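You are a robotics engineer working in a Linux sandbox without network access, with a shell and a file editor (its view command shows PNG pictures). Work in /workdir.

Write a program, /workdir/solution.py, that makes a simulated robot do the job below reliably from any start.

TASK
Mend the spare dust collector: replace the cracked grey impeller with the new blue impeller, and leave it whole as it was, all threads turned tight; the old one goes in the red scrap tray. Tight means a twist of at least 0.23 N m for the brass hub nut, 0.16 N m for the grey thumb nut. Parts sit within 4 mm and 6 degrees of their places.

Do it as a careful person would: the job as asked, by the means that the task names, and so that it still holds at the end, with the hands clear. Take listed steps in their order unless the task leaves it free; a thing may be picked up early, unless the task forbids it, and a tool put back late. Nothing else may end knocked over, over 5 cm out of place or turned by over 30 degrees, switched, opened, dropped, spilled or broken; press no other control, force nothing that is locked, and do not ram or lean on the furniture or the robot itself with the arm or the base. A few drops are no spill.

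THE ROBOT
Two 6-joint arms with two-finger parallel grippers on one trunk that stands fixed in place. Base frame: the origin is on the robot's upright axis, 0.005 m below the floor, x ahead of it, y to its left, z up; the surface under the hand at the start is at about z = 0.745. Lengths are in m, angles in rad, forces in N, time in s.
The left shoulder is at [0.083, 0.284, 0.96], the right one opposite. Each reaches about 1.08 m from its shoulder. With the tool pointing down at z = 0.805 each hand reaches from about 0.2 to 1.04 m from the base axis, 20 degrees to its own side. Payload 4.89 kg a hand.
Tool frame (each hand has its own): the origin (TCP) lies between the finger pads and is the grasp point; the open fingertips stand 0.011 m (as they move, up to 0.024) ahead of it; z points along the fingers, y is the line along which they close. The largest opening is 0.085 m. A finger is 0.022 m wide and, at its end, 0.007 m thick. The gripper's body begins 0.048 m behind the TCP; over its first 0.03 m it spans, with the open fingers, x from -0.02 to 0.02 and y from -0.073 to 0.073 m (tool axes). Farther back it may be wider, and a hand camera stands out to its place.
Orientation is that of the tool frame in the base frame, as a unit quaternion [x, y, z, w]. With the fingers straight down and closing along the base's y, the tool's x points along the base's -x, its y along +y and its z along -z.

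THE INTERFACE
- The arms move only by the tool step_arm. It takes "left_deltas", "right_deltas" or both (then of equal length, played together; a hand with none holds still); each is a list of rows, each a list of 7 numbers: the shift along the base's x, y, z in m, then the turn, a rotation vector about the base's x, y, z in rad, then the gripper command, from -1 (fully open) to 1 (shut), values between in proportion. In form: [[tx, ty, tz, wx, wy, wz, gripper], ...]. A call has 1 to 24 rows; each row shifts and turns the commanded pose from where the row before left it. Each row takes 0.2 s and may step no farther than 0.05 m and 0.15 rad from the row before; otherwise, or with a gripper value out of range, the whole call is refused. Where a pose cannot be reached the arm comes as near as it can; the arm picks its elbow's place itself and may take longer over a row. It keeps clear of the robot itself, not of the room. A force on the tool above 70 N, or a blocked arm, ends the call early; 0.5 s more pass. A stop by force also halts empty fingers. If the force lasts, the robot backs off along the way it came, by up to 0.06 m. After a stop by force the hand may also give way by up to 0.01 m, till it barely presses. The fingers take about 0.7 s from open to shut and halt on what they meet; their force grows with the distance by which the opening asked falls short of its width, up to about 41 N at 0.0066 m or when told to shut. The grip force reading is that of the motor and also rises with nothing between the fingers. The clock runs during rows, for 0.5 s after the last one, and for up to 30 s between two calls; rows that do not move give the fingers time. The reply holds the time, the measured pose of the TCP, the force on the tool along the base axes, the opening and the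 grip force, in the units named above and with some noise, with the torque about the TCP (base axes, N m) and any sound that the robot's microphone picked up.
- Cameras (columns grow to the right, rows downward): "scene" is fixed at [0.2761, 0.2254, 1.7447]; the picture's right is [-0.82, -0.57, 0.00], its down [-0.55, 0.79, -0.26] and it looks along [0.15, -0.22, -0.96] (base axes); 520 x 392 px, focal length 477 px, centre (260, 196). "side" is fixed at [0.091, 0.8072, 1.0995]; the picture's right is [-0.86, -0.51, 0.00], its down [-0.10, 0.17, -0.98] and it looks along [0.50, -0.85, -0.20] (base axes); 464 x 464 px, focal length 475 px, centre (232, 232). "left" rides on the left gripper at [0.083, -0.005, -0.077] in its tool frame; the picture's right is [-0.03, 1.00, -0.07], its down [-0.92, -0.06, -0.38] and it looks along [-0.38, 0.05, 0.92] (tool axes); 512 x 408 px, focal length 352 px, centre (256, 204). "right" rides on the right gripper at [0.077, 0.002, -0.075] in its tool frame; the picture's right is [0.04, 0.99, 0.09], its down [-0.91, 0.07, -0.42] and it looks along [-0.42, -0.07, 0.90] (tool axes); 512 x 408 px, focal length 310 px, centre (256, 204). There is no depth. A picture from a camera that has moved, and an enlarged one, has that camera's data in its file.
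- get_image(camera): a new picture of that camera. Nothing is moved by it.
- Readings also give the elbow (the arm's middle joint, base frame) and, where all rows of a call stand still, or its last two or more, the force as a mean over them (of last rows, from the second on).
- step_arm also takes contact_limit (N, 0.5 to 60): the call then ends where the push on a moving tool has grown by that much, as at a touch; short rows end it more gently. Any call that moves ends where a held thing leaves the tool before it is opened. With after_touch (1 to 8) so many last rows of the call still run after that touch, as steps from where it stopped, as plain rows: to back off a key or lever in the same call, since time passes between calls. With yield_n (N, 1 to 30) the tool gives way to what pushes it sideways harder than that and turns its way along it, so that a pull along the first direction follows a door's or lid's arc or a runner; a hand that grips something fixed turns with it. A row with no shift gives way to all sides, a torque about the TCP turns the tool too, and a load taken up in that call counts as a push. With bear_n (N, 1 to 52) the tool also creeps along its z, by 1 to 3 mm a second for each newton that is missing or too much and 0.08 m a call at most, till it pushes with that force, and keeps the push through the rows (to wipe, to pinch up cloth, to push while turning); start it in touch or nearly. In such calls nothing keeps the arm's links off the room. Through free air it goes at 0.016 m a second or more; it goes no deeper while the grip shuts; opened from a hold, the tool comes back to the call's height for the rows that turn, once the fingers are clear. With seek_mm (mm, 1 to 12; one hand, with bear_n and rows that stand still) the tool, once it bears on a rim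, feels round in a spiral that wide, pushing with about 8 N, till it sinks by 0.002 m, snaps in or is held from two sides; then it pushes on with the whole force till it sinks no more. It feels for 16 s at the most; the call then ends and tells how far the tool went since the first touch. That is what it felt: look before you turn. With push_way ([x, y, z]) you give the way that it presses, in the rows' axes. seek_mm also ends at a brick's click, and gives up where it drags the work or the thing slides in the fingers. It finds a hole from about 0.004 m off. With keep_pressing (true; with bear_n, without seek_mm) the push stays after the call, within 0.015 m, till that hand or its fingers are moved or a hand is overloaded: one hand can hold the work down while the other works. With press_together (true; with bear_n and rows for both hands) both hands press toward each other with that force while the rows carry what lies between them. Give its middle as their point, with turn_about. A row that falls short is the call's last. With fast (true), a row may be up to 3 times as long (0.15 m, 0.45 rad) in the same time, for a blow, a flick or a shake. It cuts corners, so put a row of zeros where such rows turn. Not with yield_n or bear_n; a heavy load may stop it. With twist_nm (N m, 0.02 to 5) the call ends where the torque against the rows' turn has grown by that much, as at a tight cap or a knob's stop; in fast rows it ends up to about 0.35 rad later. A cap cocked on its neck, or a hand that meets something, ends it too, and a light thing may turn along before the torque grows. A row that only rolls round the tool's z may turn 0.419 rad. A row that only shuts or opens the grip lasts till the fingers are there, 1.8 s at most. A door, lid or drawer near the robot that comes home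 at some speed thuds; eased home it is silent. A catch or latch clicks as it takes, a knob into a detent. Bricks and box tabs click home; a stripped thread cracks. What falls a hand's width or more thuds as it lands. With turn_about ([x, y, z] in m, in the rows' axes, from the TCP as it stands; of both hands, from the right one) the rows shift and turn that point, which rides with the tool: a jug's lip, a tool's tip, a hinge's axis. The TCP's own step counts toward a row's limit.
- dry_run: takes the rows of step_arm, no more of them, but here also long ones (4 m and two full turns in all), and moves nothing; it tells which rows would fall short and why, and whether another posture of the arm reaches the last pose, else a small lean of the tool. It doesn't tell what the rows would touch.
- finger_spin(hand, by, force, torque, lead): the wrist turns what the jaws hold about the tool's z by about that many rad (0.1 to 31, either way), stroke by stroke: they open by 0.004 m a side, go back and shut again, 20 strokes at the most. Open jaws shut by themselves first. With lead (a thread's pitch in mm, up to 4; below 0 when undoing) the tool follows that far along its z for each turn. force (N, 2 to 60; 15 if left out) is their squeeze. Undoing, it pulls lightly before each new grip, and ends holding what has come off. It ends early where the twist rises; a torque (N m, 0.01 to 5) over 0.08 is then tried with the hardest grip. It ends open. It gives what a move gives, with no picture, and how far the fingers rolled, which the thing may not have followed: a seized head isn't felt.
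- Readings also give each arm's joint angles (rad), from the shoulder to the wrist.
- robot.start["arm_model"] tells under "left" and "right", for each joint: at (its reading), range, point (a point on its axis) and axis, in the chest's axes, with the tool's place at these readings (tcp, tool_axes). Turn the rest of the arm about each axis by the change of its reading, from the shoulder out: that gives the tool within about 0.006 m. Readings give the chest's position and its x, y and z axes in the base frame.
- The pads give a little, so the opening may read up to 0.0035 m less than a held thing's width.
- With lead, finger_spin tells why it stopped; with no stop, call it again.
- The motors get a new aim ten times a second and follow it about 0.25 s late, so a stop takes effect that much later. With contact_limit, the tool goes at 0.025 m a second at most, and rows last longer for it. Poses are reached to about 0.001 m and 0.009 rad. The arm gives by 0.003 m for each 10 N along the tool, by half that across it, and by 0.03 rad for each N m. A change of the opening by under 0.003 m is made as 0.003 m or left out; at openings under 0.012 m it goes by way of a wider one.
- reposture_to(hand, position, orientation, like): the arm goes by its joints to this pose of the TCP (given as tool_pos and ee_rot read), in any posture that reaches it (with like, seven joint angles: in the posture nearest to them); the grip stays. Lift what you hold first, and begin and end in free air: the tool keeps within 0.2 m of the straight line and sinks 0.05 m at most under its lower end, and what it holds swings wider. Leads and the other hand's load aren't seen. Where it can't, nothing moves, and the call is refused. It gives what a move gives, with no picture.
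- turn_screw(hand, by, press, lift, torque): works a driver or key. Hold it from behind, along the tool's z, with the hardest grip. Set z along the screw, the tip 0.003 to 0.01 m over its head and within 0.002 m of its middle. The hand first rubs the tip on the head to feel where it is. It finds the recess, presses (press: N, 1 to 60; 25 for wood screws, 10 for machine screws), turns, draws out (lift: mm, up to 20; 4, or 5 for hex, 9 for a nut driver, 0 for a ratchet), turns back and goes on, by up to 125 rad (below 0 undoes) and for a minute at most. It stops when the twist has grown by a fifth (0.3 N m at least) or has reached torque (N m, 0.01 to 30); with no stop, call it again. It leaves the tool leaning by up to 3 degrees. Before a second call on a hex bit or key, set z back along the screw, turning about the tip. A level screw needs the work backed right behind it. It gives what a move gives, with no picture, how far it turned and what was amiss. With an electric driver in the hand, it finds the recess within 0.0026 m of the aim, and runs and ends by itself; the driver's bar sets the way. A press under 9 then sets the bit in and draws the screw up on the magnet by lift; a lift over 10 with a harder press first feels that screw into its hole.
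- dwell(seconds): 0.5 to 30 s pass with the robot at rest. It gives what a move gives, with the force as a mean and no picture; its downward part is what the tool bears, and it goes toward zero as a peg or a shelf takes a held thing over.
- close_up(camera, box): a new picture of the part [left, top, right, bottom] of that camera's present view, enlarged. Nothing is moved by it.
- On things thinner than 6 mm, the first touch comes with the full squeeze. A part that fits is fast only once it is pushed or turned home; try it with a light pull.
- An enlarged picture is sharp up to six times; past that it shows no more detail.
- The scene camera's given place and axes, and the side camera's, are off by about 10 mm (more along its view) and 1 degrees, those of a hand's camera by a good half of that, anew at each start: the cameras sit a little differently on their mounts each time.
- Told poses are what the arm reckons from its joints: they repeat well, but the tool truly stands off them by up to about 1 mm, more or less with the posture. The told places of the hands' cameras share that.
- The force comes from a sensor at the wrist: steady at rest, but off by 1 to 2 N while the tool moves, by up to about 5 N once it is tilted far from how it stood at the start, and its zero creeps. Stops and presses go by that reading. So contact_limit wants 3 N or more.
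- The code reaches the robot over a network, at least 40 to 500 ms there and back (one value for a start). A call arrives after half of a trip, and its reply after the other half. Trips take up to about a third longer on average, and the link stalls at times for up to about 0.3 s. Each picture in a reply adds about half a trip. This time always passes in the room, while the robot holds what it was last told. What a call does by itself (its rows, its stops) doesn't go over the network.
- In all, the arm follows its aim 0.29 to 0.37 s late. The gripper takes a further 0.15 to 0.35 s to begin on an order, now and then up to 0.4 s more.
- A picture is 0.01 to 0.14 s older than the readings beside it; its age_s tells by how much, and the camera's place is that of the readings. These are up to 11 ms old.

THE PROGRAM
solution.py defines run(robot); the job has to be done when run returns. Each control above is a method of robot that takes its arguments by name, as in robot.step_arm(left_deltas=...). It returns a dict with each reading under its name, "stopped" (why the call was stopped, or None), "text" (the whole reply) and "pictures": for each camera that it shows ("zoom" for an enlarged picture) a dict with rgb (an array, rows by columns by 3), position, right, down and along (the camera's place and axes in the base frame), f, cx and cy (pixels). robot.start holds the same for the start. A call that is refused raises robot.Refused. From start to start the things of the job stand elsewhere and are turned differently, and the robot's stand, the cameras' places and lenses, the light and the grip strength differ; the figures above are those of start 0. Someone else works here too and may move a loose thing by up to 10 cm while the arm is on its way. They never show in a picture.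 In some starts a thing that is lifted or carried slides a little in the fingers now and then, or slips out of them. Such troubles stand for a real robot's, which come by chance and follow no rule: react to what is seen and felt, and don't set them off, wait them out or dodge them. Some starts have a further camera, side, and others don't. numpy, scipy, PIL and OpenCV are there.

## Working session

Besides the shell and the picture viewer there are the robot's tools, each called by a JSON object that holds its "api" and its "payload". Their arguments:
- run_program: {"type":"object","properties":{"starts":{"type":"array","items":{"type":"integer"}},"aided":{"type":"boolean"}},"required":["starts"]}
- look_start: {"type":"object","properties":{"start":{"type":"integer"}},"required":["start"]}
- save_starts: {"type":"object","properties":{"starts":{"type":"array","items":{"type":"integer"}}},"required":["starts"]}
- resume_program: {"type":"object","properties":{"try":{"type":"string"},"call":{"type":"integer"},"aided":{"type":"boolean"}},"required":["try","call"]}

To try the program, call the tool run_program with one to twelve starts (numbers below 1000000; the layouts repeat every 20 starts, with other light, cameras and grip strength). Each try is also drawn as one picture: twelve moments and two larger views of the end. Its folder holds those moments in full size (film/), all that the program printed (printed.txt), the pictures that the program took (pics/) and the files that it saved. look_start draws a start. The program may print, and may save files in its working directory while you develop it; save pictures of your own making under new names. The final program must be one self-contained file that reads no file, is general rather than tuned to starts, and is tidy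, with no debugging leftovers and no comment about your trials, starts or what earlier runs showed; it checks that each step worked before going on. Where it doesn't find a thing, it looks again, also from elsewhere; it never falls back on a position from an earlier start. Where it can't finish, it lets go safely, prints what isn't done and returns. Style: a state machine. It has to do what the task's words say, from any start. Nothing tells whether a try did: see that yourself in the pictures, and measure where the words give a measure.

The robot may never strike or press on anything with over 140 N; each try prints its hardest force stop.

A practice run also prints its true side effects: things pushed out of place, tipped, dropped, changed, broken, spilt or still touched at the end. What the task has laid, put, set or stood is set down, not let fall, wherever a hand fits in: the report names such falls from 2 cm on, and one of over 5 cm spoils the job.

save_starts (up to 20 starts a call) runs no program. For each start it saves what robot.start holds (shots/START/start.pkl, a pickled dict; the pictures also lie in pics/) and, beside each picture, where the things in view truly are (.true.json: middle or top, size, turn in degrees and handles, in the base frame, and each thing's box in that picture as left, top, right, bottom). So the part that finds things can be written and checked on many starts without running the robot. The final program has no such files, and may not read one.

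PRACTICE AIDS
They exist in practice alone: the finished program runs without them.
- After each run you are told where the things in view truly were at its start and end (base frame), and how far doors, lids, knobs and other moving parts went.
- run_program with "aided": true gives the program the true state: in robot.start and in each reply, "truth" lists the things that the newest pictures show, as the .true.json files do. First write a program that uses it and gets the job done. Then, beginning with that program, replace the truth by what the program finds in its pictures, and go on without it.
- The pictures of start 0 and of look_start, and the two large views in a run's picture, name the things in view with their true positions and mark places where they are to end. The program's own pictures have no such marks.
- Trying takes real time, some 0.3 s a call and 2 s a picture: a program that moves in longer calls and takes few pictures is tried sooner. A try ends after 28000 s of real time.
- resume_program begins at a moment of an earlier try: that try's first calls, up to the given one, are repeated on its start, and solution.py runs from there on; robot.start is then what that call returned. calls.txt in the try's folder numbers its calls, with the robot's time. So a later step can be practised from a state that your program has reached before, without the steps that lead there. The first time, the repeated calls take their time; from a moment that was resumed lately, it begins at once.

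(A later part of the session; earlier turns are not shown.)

View /workdir/v/m.png

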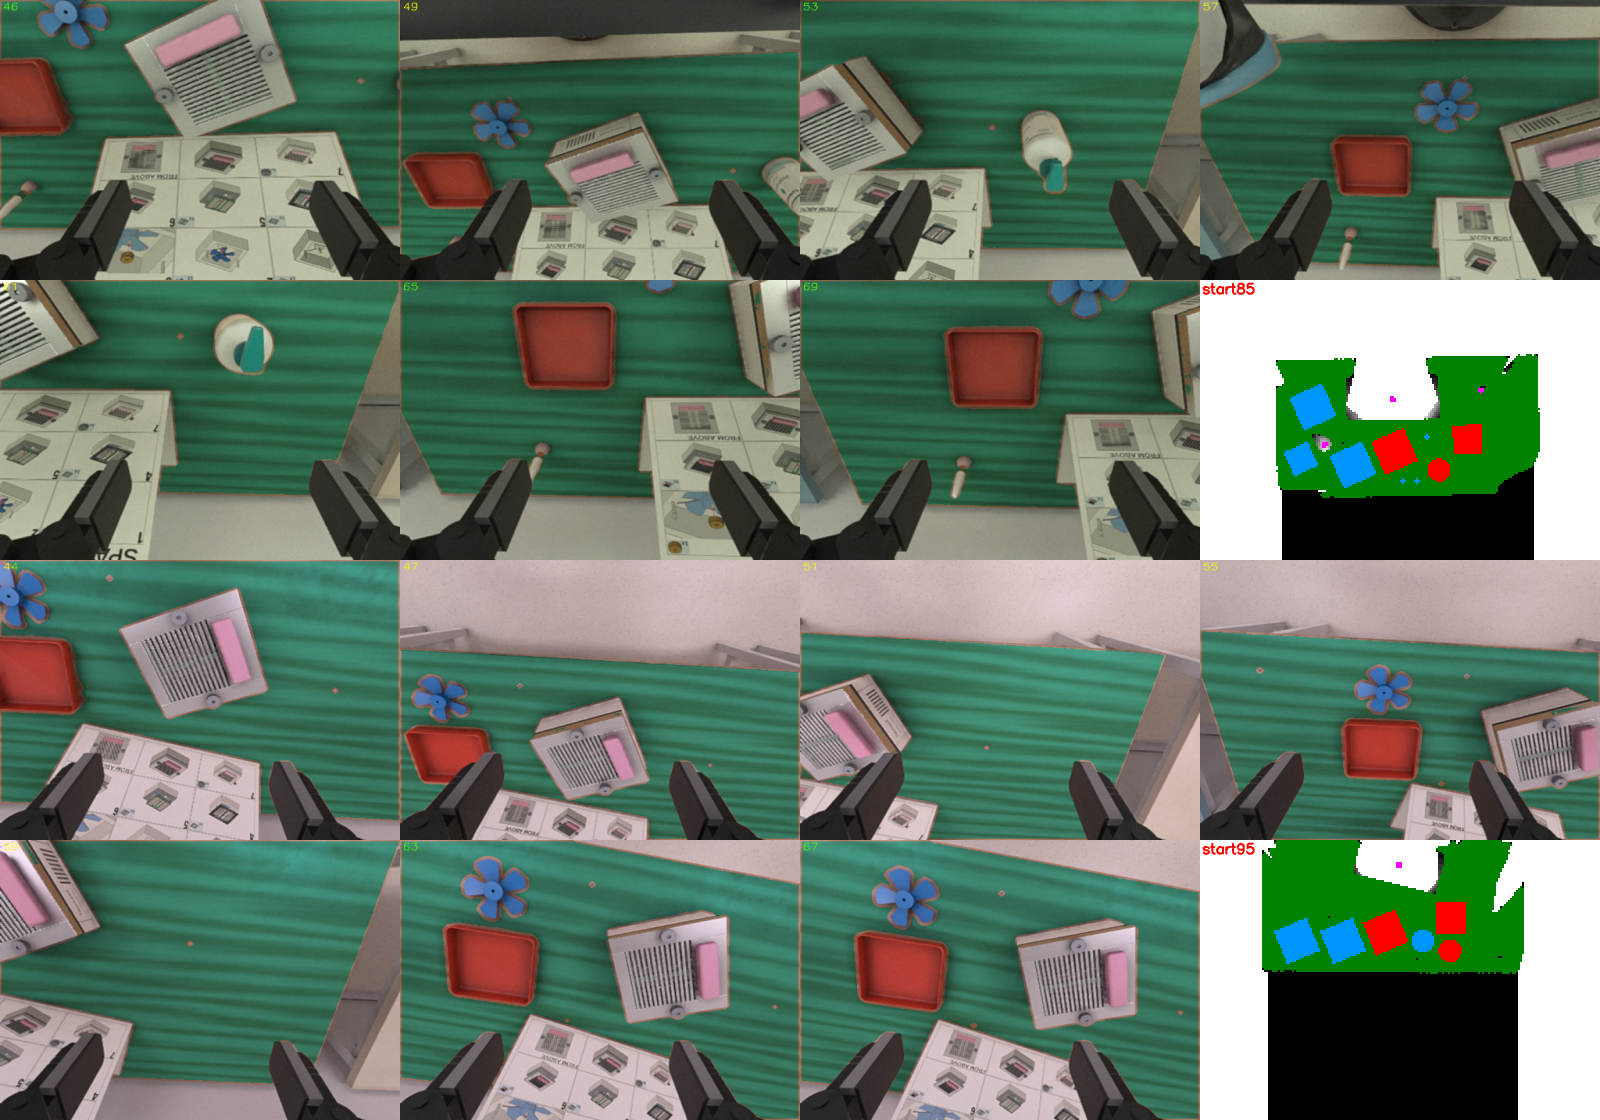

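```bash
cd /workdir && wc -l src/*.py
```

```text
  387 src/1_geometry.py
  363 src/2_vision.py
  171 src/3_arm.py
   86 src/4_table.py
  411 src/5_job.py
  387 src/6_states.py
   93 src/dev.py
 1898 total
```

```bash
cd /workdir && cat src/4_table.py src/5_job.py
```

```text
# --------------------------------------------------------------------------- table

class Table:
    """Where the table is bare, and how high other things on it may stand."""

    LOW, HIGH, CELL = np.array([-0.1, -0.9]), np.array([1.3, 1.1]), 0.01
    TALLEST = 0.3

    def __init__(self, z):
        self.z = z
        self.cells = plane_grid(self.LOW, self.HIGH, self.CELL, z)
        self.bare = np.zeros(self.cells.shape[:2], bool)
        self.clutter = np.full(self.bare.shape, self.TALLEST)

    def distances(self, point):
        return np.linalg.norm(self.cells[..., :2] - point[:2], axis=-1)

    def index(self, points):
        cells = np.round((np.asarray(points)[..., :2] - self.LOW) / self.CELL).astype(int)
        return tuple(np.moveaxis(cells.clip(0, np.array(self.bare.shape) - 1), -1, 0))

    def is_open(self, point):
        """Tell whether a part can lie there, as far as the table has been charted."""
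        return not self.bare.any() or self.bare[self.distances(point) < 0.025].any()

    def wood_colour(self, views, middle):
        """Tint and brightness of the warm colour that prevails on the table around middle."""
        near = self.cells[self.distances(middle) < 0.35]
        rgb = np.vstack([view.sample(near)[view.contains(near)] for view in views])
        red, blue = chroma(rgb)
        tints = red + 1j * blue
        alike = np.abs(tints - tints[~has_colour(rgb, "red")][::40, None]) < 0.07
        usual = alike[(alike @ (red - blue)).argmax()]
        return tints[usual].mean(), np.median(rgb[usual, 1])

    @staticmethod
    def wood_in(view, tint, brightness):
        picture = cv2.GaussianBlur(view.rgb, (0, 0), 1.2)
        red, blue = chroma(picture)
        change = (red + 1j * blue - tint) * abs(tint) / tint
        wood = ((np.abs(change.imag) < 0.04 + 0.06 * abs(tint))
                & (change.real > -0.38 * abs(tint)) & (change.real < 0.7 * abs(tint))
                & (picture[..., 1] > 0.45 * brightness))
        return ndimage.binary_erosion(cv2.medianBlur(wood.astype(np.uint8), 5), iterations=2)

    def chart(self, views, things):
        """Clear the space along every line of sight that ends on bare table."""
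        middle = things[0].pose.p
        colour = self.wood_colour(views, middle)
        for view in views:
            wood = self.wood_in(view, *colour)
            for height in np.arange(0, self.TALLEST, 0.02):
                points = self.cells + height * UP
                pixels = view.project(points).round().clip(0, view.size - 1).astype(int)
                clear = view.contains(points) & wood[pixels[..., 1], pixels[..., 0]]
                self.clutter[clear] = np.minimum(self.clutter[clear], height)
        for thing in things:
            self.clutter[thing.covers(self.cells, 0.02)] = 0
        patches, _ = ndimage.label(ndimage.binary_opening(self.clutter == 0))
        self.bare = patches == patches[self.index(middle)]
        corners = cv2.convexHull(np.argwhere(self.bare)[:, ::-1].astype(np.int32))
        top = cv2.fillConvexPoly(np.zeros(self.bare.shape, np.uint8), corners, 1)
        top = ndimage.binary_erosion(top, iterations=3)
        self.clutter[(top.cumsum(0) == 0) & top.any(0)] = 0

    def relief(self, things, spared=(), overhang=0.0):
        """The height to stay above at each cell; clutter next to spared points is left out."""
        heights = self.z + ndimage.maximum_filter(self.clutter, 1 + 2 * round(overhang / self.CELL))
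        for point in spared:
            heights[self.distances(point) < 0.16] = self.z
        for thing in things:
            heights = np.maximum(heights, thing.top * thing.covers(self.cells, self.CELL / 2))
        return ndimage.maximum_filter(heights, 3)

    def depth(self, points, relief):
        """How deep each point lies in the relief."""
        return relief[self.index(points)] - points[..., 2]

    def free_spots(self, part, yaw, things, margin):
        """Places where the part can lie on bare table, that far from the things."""
        free = ndimage.binary_erosion(self.bare)
        for thing in things:
            free &= ~thing.covers(self.cells, margin / 2)
        patch = plane_grid((-0.17, -0.17), (0.175, 0.175), self.CELL, 0)
        footprint = Thing(part.name, part.shape, Pose(yaw=yaw), part.scale).covers(
            patch, margin / 2 + max(0.028 - part.radius, 0))
        return [Pose(point, yaw=yaw) for point in self.cells[ndimage.binary_erosion(free, footprint)]]# --------------------------------------------------------------------------- workbench

class Workbench:
    """What is known of the things on the table, and the moves that find and handle them."""

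    def __init__(self, robot):
        self.robot = robot
        self.arms = [Arm(robot, "left"), Arm(robot, "right")]
        self.table = Table(NOMINAL_TABLE_Z)
        self.case, self.tray = Thing("case", CASE), Thing("scrap tray", TRAY)
        self.thumb_nuts = [
            Part(f"{which} thumb nut", THUMB_NUT, (x, 94.3), STUD_TOP, (0, 3.2, 0), 22.2, 11, 0.16)
            for which, x in (("first", -STUD_X), ("second", STUD_X))]
        self.grille = Part("grille", GRILLE, (0, 74.2), STUD_TOP, (PAD_Y, 22, 0), 29, 20)
        self.filter = Part("filter", FILTER, (0, 74), 78, (0, 8, np.pi / 2), 9.3, 4.7)
        self.guard = Part("fan guard", GUARD, (0, 65.6), STUD_TOP, (0, 1.2, np.pi / 2), 9.3, 9)
        self.hub_nut = Part("hub nut", HUB_NUT, (0, 43.3), SHAFT_TOP, (0, 3.2, np.pi / 4), 22, 11, 0.23)
        self.old_impeller, self.new_impeller = [
            Part(name, shape, (0, 23), SHAFT_TOP, (0, 11.5, np.pi / 4), 31.7, 11)
            for name, shape in (("cracked impeller", OLD_IMPELLER), ("blue impeller", NEW_IMPELLER))]
        self.covers = [*self.thumb_nuts, self.grille, self.filter, self.guard, self.hub_nut]
        self.parts = [*self.covers, self.old_impeller, self.new_impeller]
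        self.load, self.in_hand = None, None

    # ---- where things are

    def others(self, *excepted):
        return [thing for thing in (self.case, self.tray, *self.parts)
                if thing.pose is not None and thing not in excepted]

    def seat(self, part):
        return self.case.pose @ part.seat

    def is_seated(self, part):
        if part.pose is None or part.askew or part is self.load:
            return False
        error = self.seat(part).inverse() @ part.nearest_twin(part.pose, self.case.pose.yaw)
        return (np.hypot(*error.p[:2]) < 2.5 * MM and abs(error.p[2]) < 2 * MM and error.tilt < 0.04
                and (part.round or abs(error.yaw) < 0.06))

    def is_on_thread(self, part):
        return part.torque and not part.askew and flat_distance(part.pose.p, self.seat(part).p) < 5 * MM

    def resting_heights(self, thing):
        """The heights at which the thing can lie, each with what bears it (None: the table)."""
        heights = [(self.table.z, None)]
        if thing in self.parts:
            seat_z = self.seat(thing).p[2]
            rise = np.clip(thing.pose.p[2] - seat_z, 0, THREAD_LENGTH) if thing.torque else 0
            heights.append((seat_z + rise, self.case))
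            if thing.round and self.tray.pose is not None:
                heights.append((self.table.z + TRAY_FLOOR, self.tray))
        return heights

    def bearer_at(self, point):
        return next((thing for thing in (self.case, self.tray)
                     if thing.pose is not None and thing.covers(point)), None)

    # ---- moving

    def outline(self, hand):
        points = self.arm.outline(hand)
        if self.load:
            rim = np.vstack([ring(self.load.radius * share, 0, 16) for share in (0.5, 1)])
            points = np.vstack([points, (hand @ self.in_hand).apply(rim)])
        return points

    def clear_height(self, start, goal, low):
        """The height at which hand and load pass over everything between two poses.

        A low pass, as for carrying, trusts that there is room around both ends.
        """
        relief = self.table.relief(self.others(self.load), spared=(start.p, goal.p) if low else ())
        poses = self.arm.path(start.at_height(0), goal.at_height(0), 0.015, 0.2)
        return self.table.depth(np.vstack([self.outline(pose) for pose in poses]), relief).max() + 0.015

    def cross(self, goal):
        """Go up, and across to above goal."""
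        arm = self.arm
        turned = np.linalg.norm(turn_vector(goal.R @ arm.aim.R.T))
        if flat_distance(arm.aim.p, goal.p) > 0.012 or turned > 0.2:
            z = max(self.clear_height(arm.aim, goal, low=bool(self.load)), min(arm.aim.p[2], goal.p[2]))
            if z > arm.aim.p[2] + MM:
                arm.move(arm.aim.at_height(z))
            if not self.load:
                arm.roll_to(arm.wrist(goal))
            arm.move(goal.at_height(max(z, goal.p[2])))

    def lower(self, goal):
        """Go down to goal; by feel from the height at which something may be in the way."""
        arm = self.arm
        relief = np.maximum(self.table.relief(self.others(self.load)), self.table.z + LOOSE_THINGS_HEIGHT)
        drop = arm.aim.p[2] - goal.p[2]
        risky = min(self.table.depth(self.outline(goal), relief).max() + 0.005, drop)
        if risky < 2 * MM:
            arm.move(goal, pause=1)
            return
        if drop > risky + 0.01:
            arm.move(goal.shifted((arm.aim.p - goal.p) * risky / drop))
        if arm.feel(goal, force=5, stride=5 * MM, pause=1):
            raise Setback("the hand met something on its way down")

    def travel(self, goal):
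        self.cross(goal)
        self.lower(goal)

    def rest(self, arm):
        z = self.table.z + OVERVIEW
        arm.move(arm.aim.at_height(z))
        arm.move(Pose([0.32, 0.68 * arm.sign, z]))

    def clash(self, hand, relief):
        return float(self.table.depth(self.arm.outline(hand), relief).clip(0, None).sum())

    def usual_yaw(self, part):
        """The hand's yaw for a part in the unit, with the camera on the robot's side."""
        return wrap(self.case.pose.yaw + part.grip.yaw, np.pi / 2 if part.round else np.pi)

    def roomiest(self, part, hands):
        """Of several poses of the hand at one place, the one that keeps clear best."""
        others = self.others(part)
        relief = self.table.relief(others)
        in_unit = self.case.covers(hands[0].p) and not part.askew
        spread = part.opening / 2 + np.array([0, 0.005, 0.01])
        fingertips = grid((-0.012, 0, 0.012), (*spread, *-spread), -0.022)

        def cost(hand):
            blocked = sum(thing.hides(hand.apply(fingertips), hand.p + UP).sum() for thing in others)
            return (abs(self.arm.wrist(hand)) > WRIST_RANGE, blocked,
                    (0 if in_unit else 50 * self.clash(hand, relief))
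                    + abs(wrap(hand.yaw - self.usual_yaw(part))))

        return min(hands, key=cost)

    def grasp(self, part):
        """The hand's pose for gripping the part where it is."""
        return self.roomiest(part, part.grasps())

    def delivery(self, place):
        """The hand's pose that puts its load at place."""
        turns = self.load.turns if self.load.round else [Pose()]
        return self.roomiest(self.load, [place @ turned @ self.in_hand.inverse() for turned in turns])

    def choose_spot(self, part, arms):
        """A free place on the table for the part, close to the unit and in reach of the arms."""
        things = self.others(part) + [Thing(other.name, other.shape, other.spot, other.scale)
                                      for other in self.parts if other.spot and other is not part]
        relief = self.table.relief(things)
        start = Pose(self.case.pose.p, yaw=self.usual_yaw(part))
        for margin in (0.035, 0.022, 0.012):
            offers = []
            for spot in self.table.free_spots(part, self.case.pose.yaw, things, margin):
                hand = Pose((spot @ part.grip).p, start.R)
                if all(arm.reaches_easily(hand.p) for arm in arms):
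                    cost = flat_distance(spot.p, start.p) + 10 * self.clash(hand, relief)
                    offers.append((cost, spot, hand))
            if offers:
                offers = sorted(offers, key=lambda offer: offer[0])[:400:10]
                return min(offers, key=lambda offer: offer[0] + 2 * self.clear_height(start, offer[2], True))[1]
        raise Hopeless(f"there is no room on the table for the {part.name}")

    def spot_for(self, part, arms=()):
        """The part's place on the table; a new one where something else has come to lie there."""
        if part.spot:
            laid = Thing(part.name, part.shape, part.spot, part.scale)
            cells = self.table.cells[laid.covers(self.table.cells, 0.02)]
            if not any(thing.covers(cells).any() for thing in self.others(part)):
                return part.spot
        part.spot = self.choose_spot(part, arms or [self.arm])
        return part.spot

    def plan_spots(self):
        if not self.arm.reaches_easily(self.tray.pose.p):
            self.spot_for(self.old_impeller, self.arms)
        for part in sorted(self.covers, key=lambda part: -part.radius):
            self.spot_for(part)

    # ---- looking

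    def scene_view(self):
        return View(self.robot.get_image(camera="scene")["pictures"]["scene"], np.zeros(6))

    def look_from(self, hand):
        self.travel(Pose(self.arm.within_reach(hand.p), yaw=hand.yaw))
        if self.load:
            self.load.pose = self.arm.pose @ self.in_hand
        return self.arm.look()

    def look_over(self, hand):
        """Look from that pose, or from above it where other things leave no room."""
        hand = Pose(self.arm.within_reach(hand.p), yaw=hand.yaw)
        relief = self.table.relief(self.others(self.load), overhang=0 if self.load else 0.08)
        depth = self.table.depth(self.outline(hand), relief).max()
        return self.look_from(hand.shifted(max(depth + 0.015, 0) * UP))

    def overviews(self, around):
        """Views from high above a point and from places about it."""
        for offset in ((0, 0), (-0.22, 0), (-0.18, 0.3), (-0.18, -0.3), (0.05, 0.3), (0.05, -0.3)):
            yield self.look_from(Pose([*around[:2] + offset, self.table.z + OVERVIEW]))

    def sightings(self, thing, view, anywhere):
        """Where the thing may lie in the view: at its believed place, or else level anywhere."""
        others = [other.screen() for other in self.others(thing)]
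        heights = self.resting_heights(thing)

        def rests(point, bearer):
            return thing not in self.parts or self.bearer_at(point) is bearer

        starts = [thing.pose] if thing.askew else [
            thing.pose.levelled().at_height(z) for z, bearer in heights
            if thing.pose and rests(thing.pose.p, bearer)]
        found = [fit(thing, [view], start, LYING, others, 4 * MM) for start in starts]
        if anywhere and not any(sighting.sure for sighting in found):
            strays = [fit(thing, [view], start, LYING, others) for z, bearer in heights
                      for start in candidates(thing, view, z)
                      if rests(start.p, bearer) and self.table.is_open(start.p)]
            found += [s for s in strays if thing.shape.folds or shows_bore(thing, s.pose, view)]
        return apart_from_twins([sighting for sighting in found if sighting.good], thing, self.others(thing))

    def recognise(self, thing, *views, anywhere=True):
        """Update the thing's pose from the views; tell whether it shows there."""
        def merit(sighting):
            return sighting.score - min(flat_distance(sighting.pose.p, (thing.pose or sighting.pose).p), 0.15)

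        found = [sighting for view in views for sighting in self.sightings(thing, view, anywhere)]
        if found:
            pose = max(found, key=merit).pose
            thing.pose = thing.nearest_twin(pose, (thing.pose or pose).yaw)
        return bool(found)

    def search(self, thing):
        """Look for the thing from high up, and last with the scene camera; tell whether it shows."""
        if any(self.recognise(thing, view) for view in self.overviews(thing.pose.p)):
            return True
        self.rest(self.arm)
        return self.recognise(thing, self.scene_view())

    def locate(self, part):
        """Find the part and measure its pose from close above it."""
        for _ in range(4):
            if part.askew:
                self.locate_fallen(part)
                if part.askew:
                    return
            believed = part.pose
            view = self.look_from(self.grasp(part).shifted((0.075 if part.torque else 0.12) * UP))
            if self.case.covers(believed.p) and not self.locate_unit(view):
                self.search_unit()
            if not self.recognise(part, view):
                part.askew = not self.search(part)
            elif flat_distance(part.pose.p, believed.p) < 0.02:
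                return
        part.askew = True
        raise Setback(f"the {part.name} cannot be made out")

    def locate_fallen(self, part):
        """Find a part that may lean or lie on other things, going round its last known place."""
        part.pose = part.pose.levelled().at_height(self.table.z)
        self.arm.grip(WIDE_OPEN)
        places = part.pose.p + np.vstack([0 * UP, ring(0.2, 0, 6), ring(0.4, 0, 12)])
        for around in filter(self.table.is_open, places):
            sighting = self.sight_fallen(part, around)
            if sighting and (sighting.score < 0.88 or flat_distance(sighting.pose.p, around) > 0.05):
                sighting = self.sight_fallen(part, sighting.pose.at_height(self.table.z).p)
            if sighting and sighting.score > 0.78:
                break
        else:
            part.askew = False
            raise Setback(f"the {part.name} is nowhere to be seen")
        self.arm.grip(part.opening)
        part.pose = part.nearest_twin(sighting.pose, part.pose.yaw)
        if part.pose.tilt < (0.2 if part.torque else 0.03):
            part.pose = part.pose.levelled()
            part.askew = not any(abs(z - part.pose.p[2]) < 2.5 * MM and self.bearer_at(part.pose.p) is bearer
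                                 for z, bearer in self.resting_heights(part))

    def sight_fallen(self, part, around):
        height = 0.2 if part.torque else 0.25
        views = [self.look_over(Pose(around + (-0.02, aside, height + rise)))
                 for aside, rise in ((0, 0.05), (0.07, 0), (-0.07, 0))]
        return fallen_fit(part, views, around, self.others(part))

    def unit_things(self):
        return [self.case] + [part for part in self.others(self.case, self.tray, self.load)
                              if self.case.covers(part.pose.p) and not part.askew
                              and part.pose.p[2] > self.table.z + 0.01]

    def shift_unit(self, plate, pose):
        """Move the case, and all that sits in it, so that this plate comes to pose."""
        motion = pose @ plate.pose.inverse()
        for thing in self.unit_things():
            thing.pose = motion @ thing.pose

    def locate_unit(self, view):
        """Refine the unit's pose from its upper frame; tell whether that shows where it should."""
        plate = next(filter(self.is_seated, (self.grille, self.guard)), self.case)
        others = [thing.screen() for thing in self.others(plate)]
        sighting = fit(plate, [view], plate.pose, LYING, others, 5 * MM)
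        shows = sighting.support * min(1.0, sighting.share / 0.1) > (0.62 if sighting.paint > 0.5 else 0.8)
        if shows:
            self.shift_unit(plate, sighting.pose)
        return shows

    def search_unit(self):
        """Look for the unit from high up, then measure its pose from close above it."""
        top = next(filter(self.is_seated, (self.grille, self.filter, self.guard)), self.case)
        for view in self.overviews(self.case.pose.p):
            starts = [top.nearest_twin(start, top.pose.yaw)
                      for start in candidates(top, view, top.pose.p[2], top.pose.p, 0.3)]
            sighting = best_fit(top, [view], [top.pose, *starts], LYING, self.others(*self.unit_things()))
            if sighting and sighting.sure:
                self.shift_unit(top, sighting.pose)
                self.locate_unit(self.look_from(Pose(self.case.pose.p + 0.22 * UP)))
                return

    def locate_load(self, view):
        """Measure how the load sits in the fingers: as it was gripped, lower, or tipped."""
        part, hand = self.load, self.arm.pose
        held = hand @ self.in_hand
        lower = [held.shifted(-slide * UP) for slide in MM * np.arange(0, 10, 3)]
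        tipped = [hand @ Pose(R=turn([0, angle, 0])) @ hand.inverse() @ pose
                  for pose in lower[:3] for angle in (-0.24, -0.12, 0, 0.12, 0.24)]
        guesses = [(lower, SLID_NUT)] if part.torque else [([held], LYING), (lower, LEVEL), (tipped, ANY_POSE)]
        best = None
        for starts, spread in guesses:
            if not best or best.score < 0.88:
                sighting = best_fit(part, [view], starts, spread)
                if sighting and (not best or sighting.score > best.score + 0.12):
                    best = sighting
        if not best:
            raise Setback(f"the {part.name} has shifted in the fingers")
        part.pose = Pose(best.pose.p, hand.R) if part.torque else best.pose
        self.in_hand = hand.inverse() @ part.pose

    def measure_tray(self, views):
        """Find the tray in one of the views, then take its pose and size from above it."""
        for rough in filter(None, (find_tray(view, self.table.z) for view in views)):
            view = self.look_from(Pose(rough.p + (-0.05, 0, OVERVIEW)))
            start = find_tray(view, self.table.z) or rough
            sighting = max((fit(Thing(self.tray.name, TRAY, scale=scale), [view], start, ANY_SIZE, reach=6 * MM)
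                            for scale in (1.07, 1.01, 0.95)), key=lambda s: s.score)
            if sighting.good:
                self.tray.pose, self.tray.scale = sighting.pose, sighting.scale
                return
        raise Setback("the tray is nowhere to be seen")

    def sight_all_round(self, thing):
        """Views of a thing from six sides, and where each of them shows it."""
        views, sightings = [], []
        size = 0.5 + thing.radius / 0.25
        for wrist, aside, height in ((0, 0, 0.27), (0, 0.08, 0.23), (0, -0.08, 0.23),
                                     (-1.7, 0, 0.16), (1.7, 0, 0.16), (0, 0, 0.13)):
            above = self.arm.with_wrist(thing.pose.p + (thing.height + height * size) * UP, wrist)
            view = self.look_from(above @ Pose([0, aside * size, 0]))
            sighting = rough_fit(thing, view)
            if sighting:
                sighting = sighting._replace(pose=thing.nearest_twin(sighting.pose, thing.pose.yaw))
                thing.pose = sighting.pose.levelled().at_height(thing.pose.p[2])
                views.append(view)
                sightings.append(sighting)
        if len(views) < 5:
            raise Setback(f"the hand camera does not make out the {thing.name}")
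        return views, sightings

    def adopt_calibration(self, thing, result):
        if result.support < 0.75:
            raise Setback(f"the views of the {thing.name} do not agree")
        thing.pose, self.arm.mount, self.arm.calibrated = result.pose, result.mount, True

    # ---- handling

    def reach_for(self, part):
        """Bring the open fingers around the part, with a last look on the way down."""
        arm = self.arm
        arm.grip(part.opening)
        believed = part.pose
        self.travel(self.grasp(part) @ Pose(0.05 * UP))
        seen = self.recognise(part, arm.look(), anywhere=False)
        if not (seen or part.askew) or flat_distance(believed.p, part.pose.p) > 4 * MM:
            raise Setback(f"the {part.name} is no longer where it was")
        hand = min(part.grasps(), key=lambda grasp: abs(wrap(grasp.yaw - arm.aim.yaw)))
        entry = part.full_height - part.grip.p[2] + 0.028 + 0.008 * part.askew
        self.lower(hand @ Pose(entry * UP))
        arm.correct(0.6 * MM)
        if arm.feel(hand) and arm.pose.p[2] > hand.p[2] + (5 if part.askew else 2.5) * MM:
            raise Setback(f"the fingers met something above the {part.name}")
        if part.round and not part.askew:
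            arm.settle(hand.at_height(max(hand.p[2], arm.aim.p[2])), 0.45 * MM)

    def close_on(self, part):
        self.arm.grip(SHUT)
        if not part.fills(self.arm.gap):
            raise Setback(f"the fingers did not close on the {part.name}")

    def take(self, part):
        """Count the part as held; a nut taken on edge is to be set down leaning, so it topples flat."""
        self.load, self.in_hand = part, self.arm.pose.inverse() @ part.pose
        part.askew = part.on_edge
        if part.on_edge:
            self.in_hand = Pose(-EDGE_GRIP * UP, turn([0, -TOPPLE, 0])) @ Pose(-part.radius * UP)

    def let_go(self):
        self.load.pose = self.arm.pose @ self.in_hand
        self.arm.grip(self.load.opening)
        self.load = None

    def load_height(self):
        return (self.arm.pose @ self.in_hand).p[2]
```

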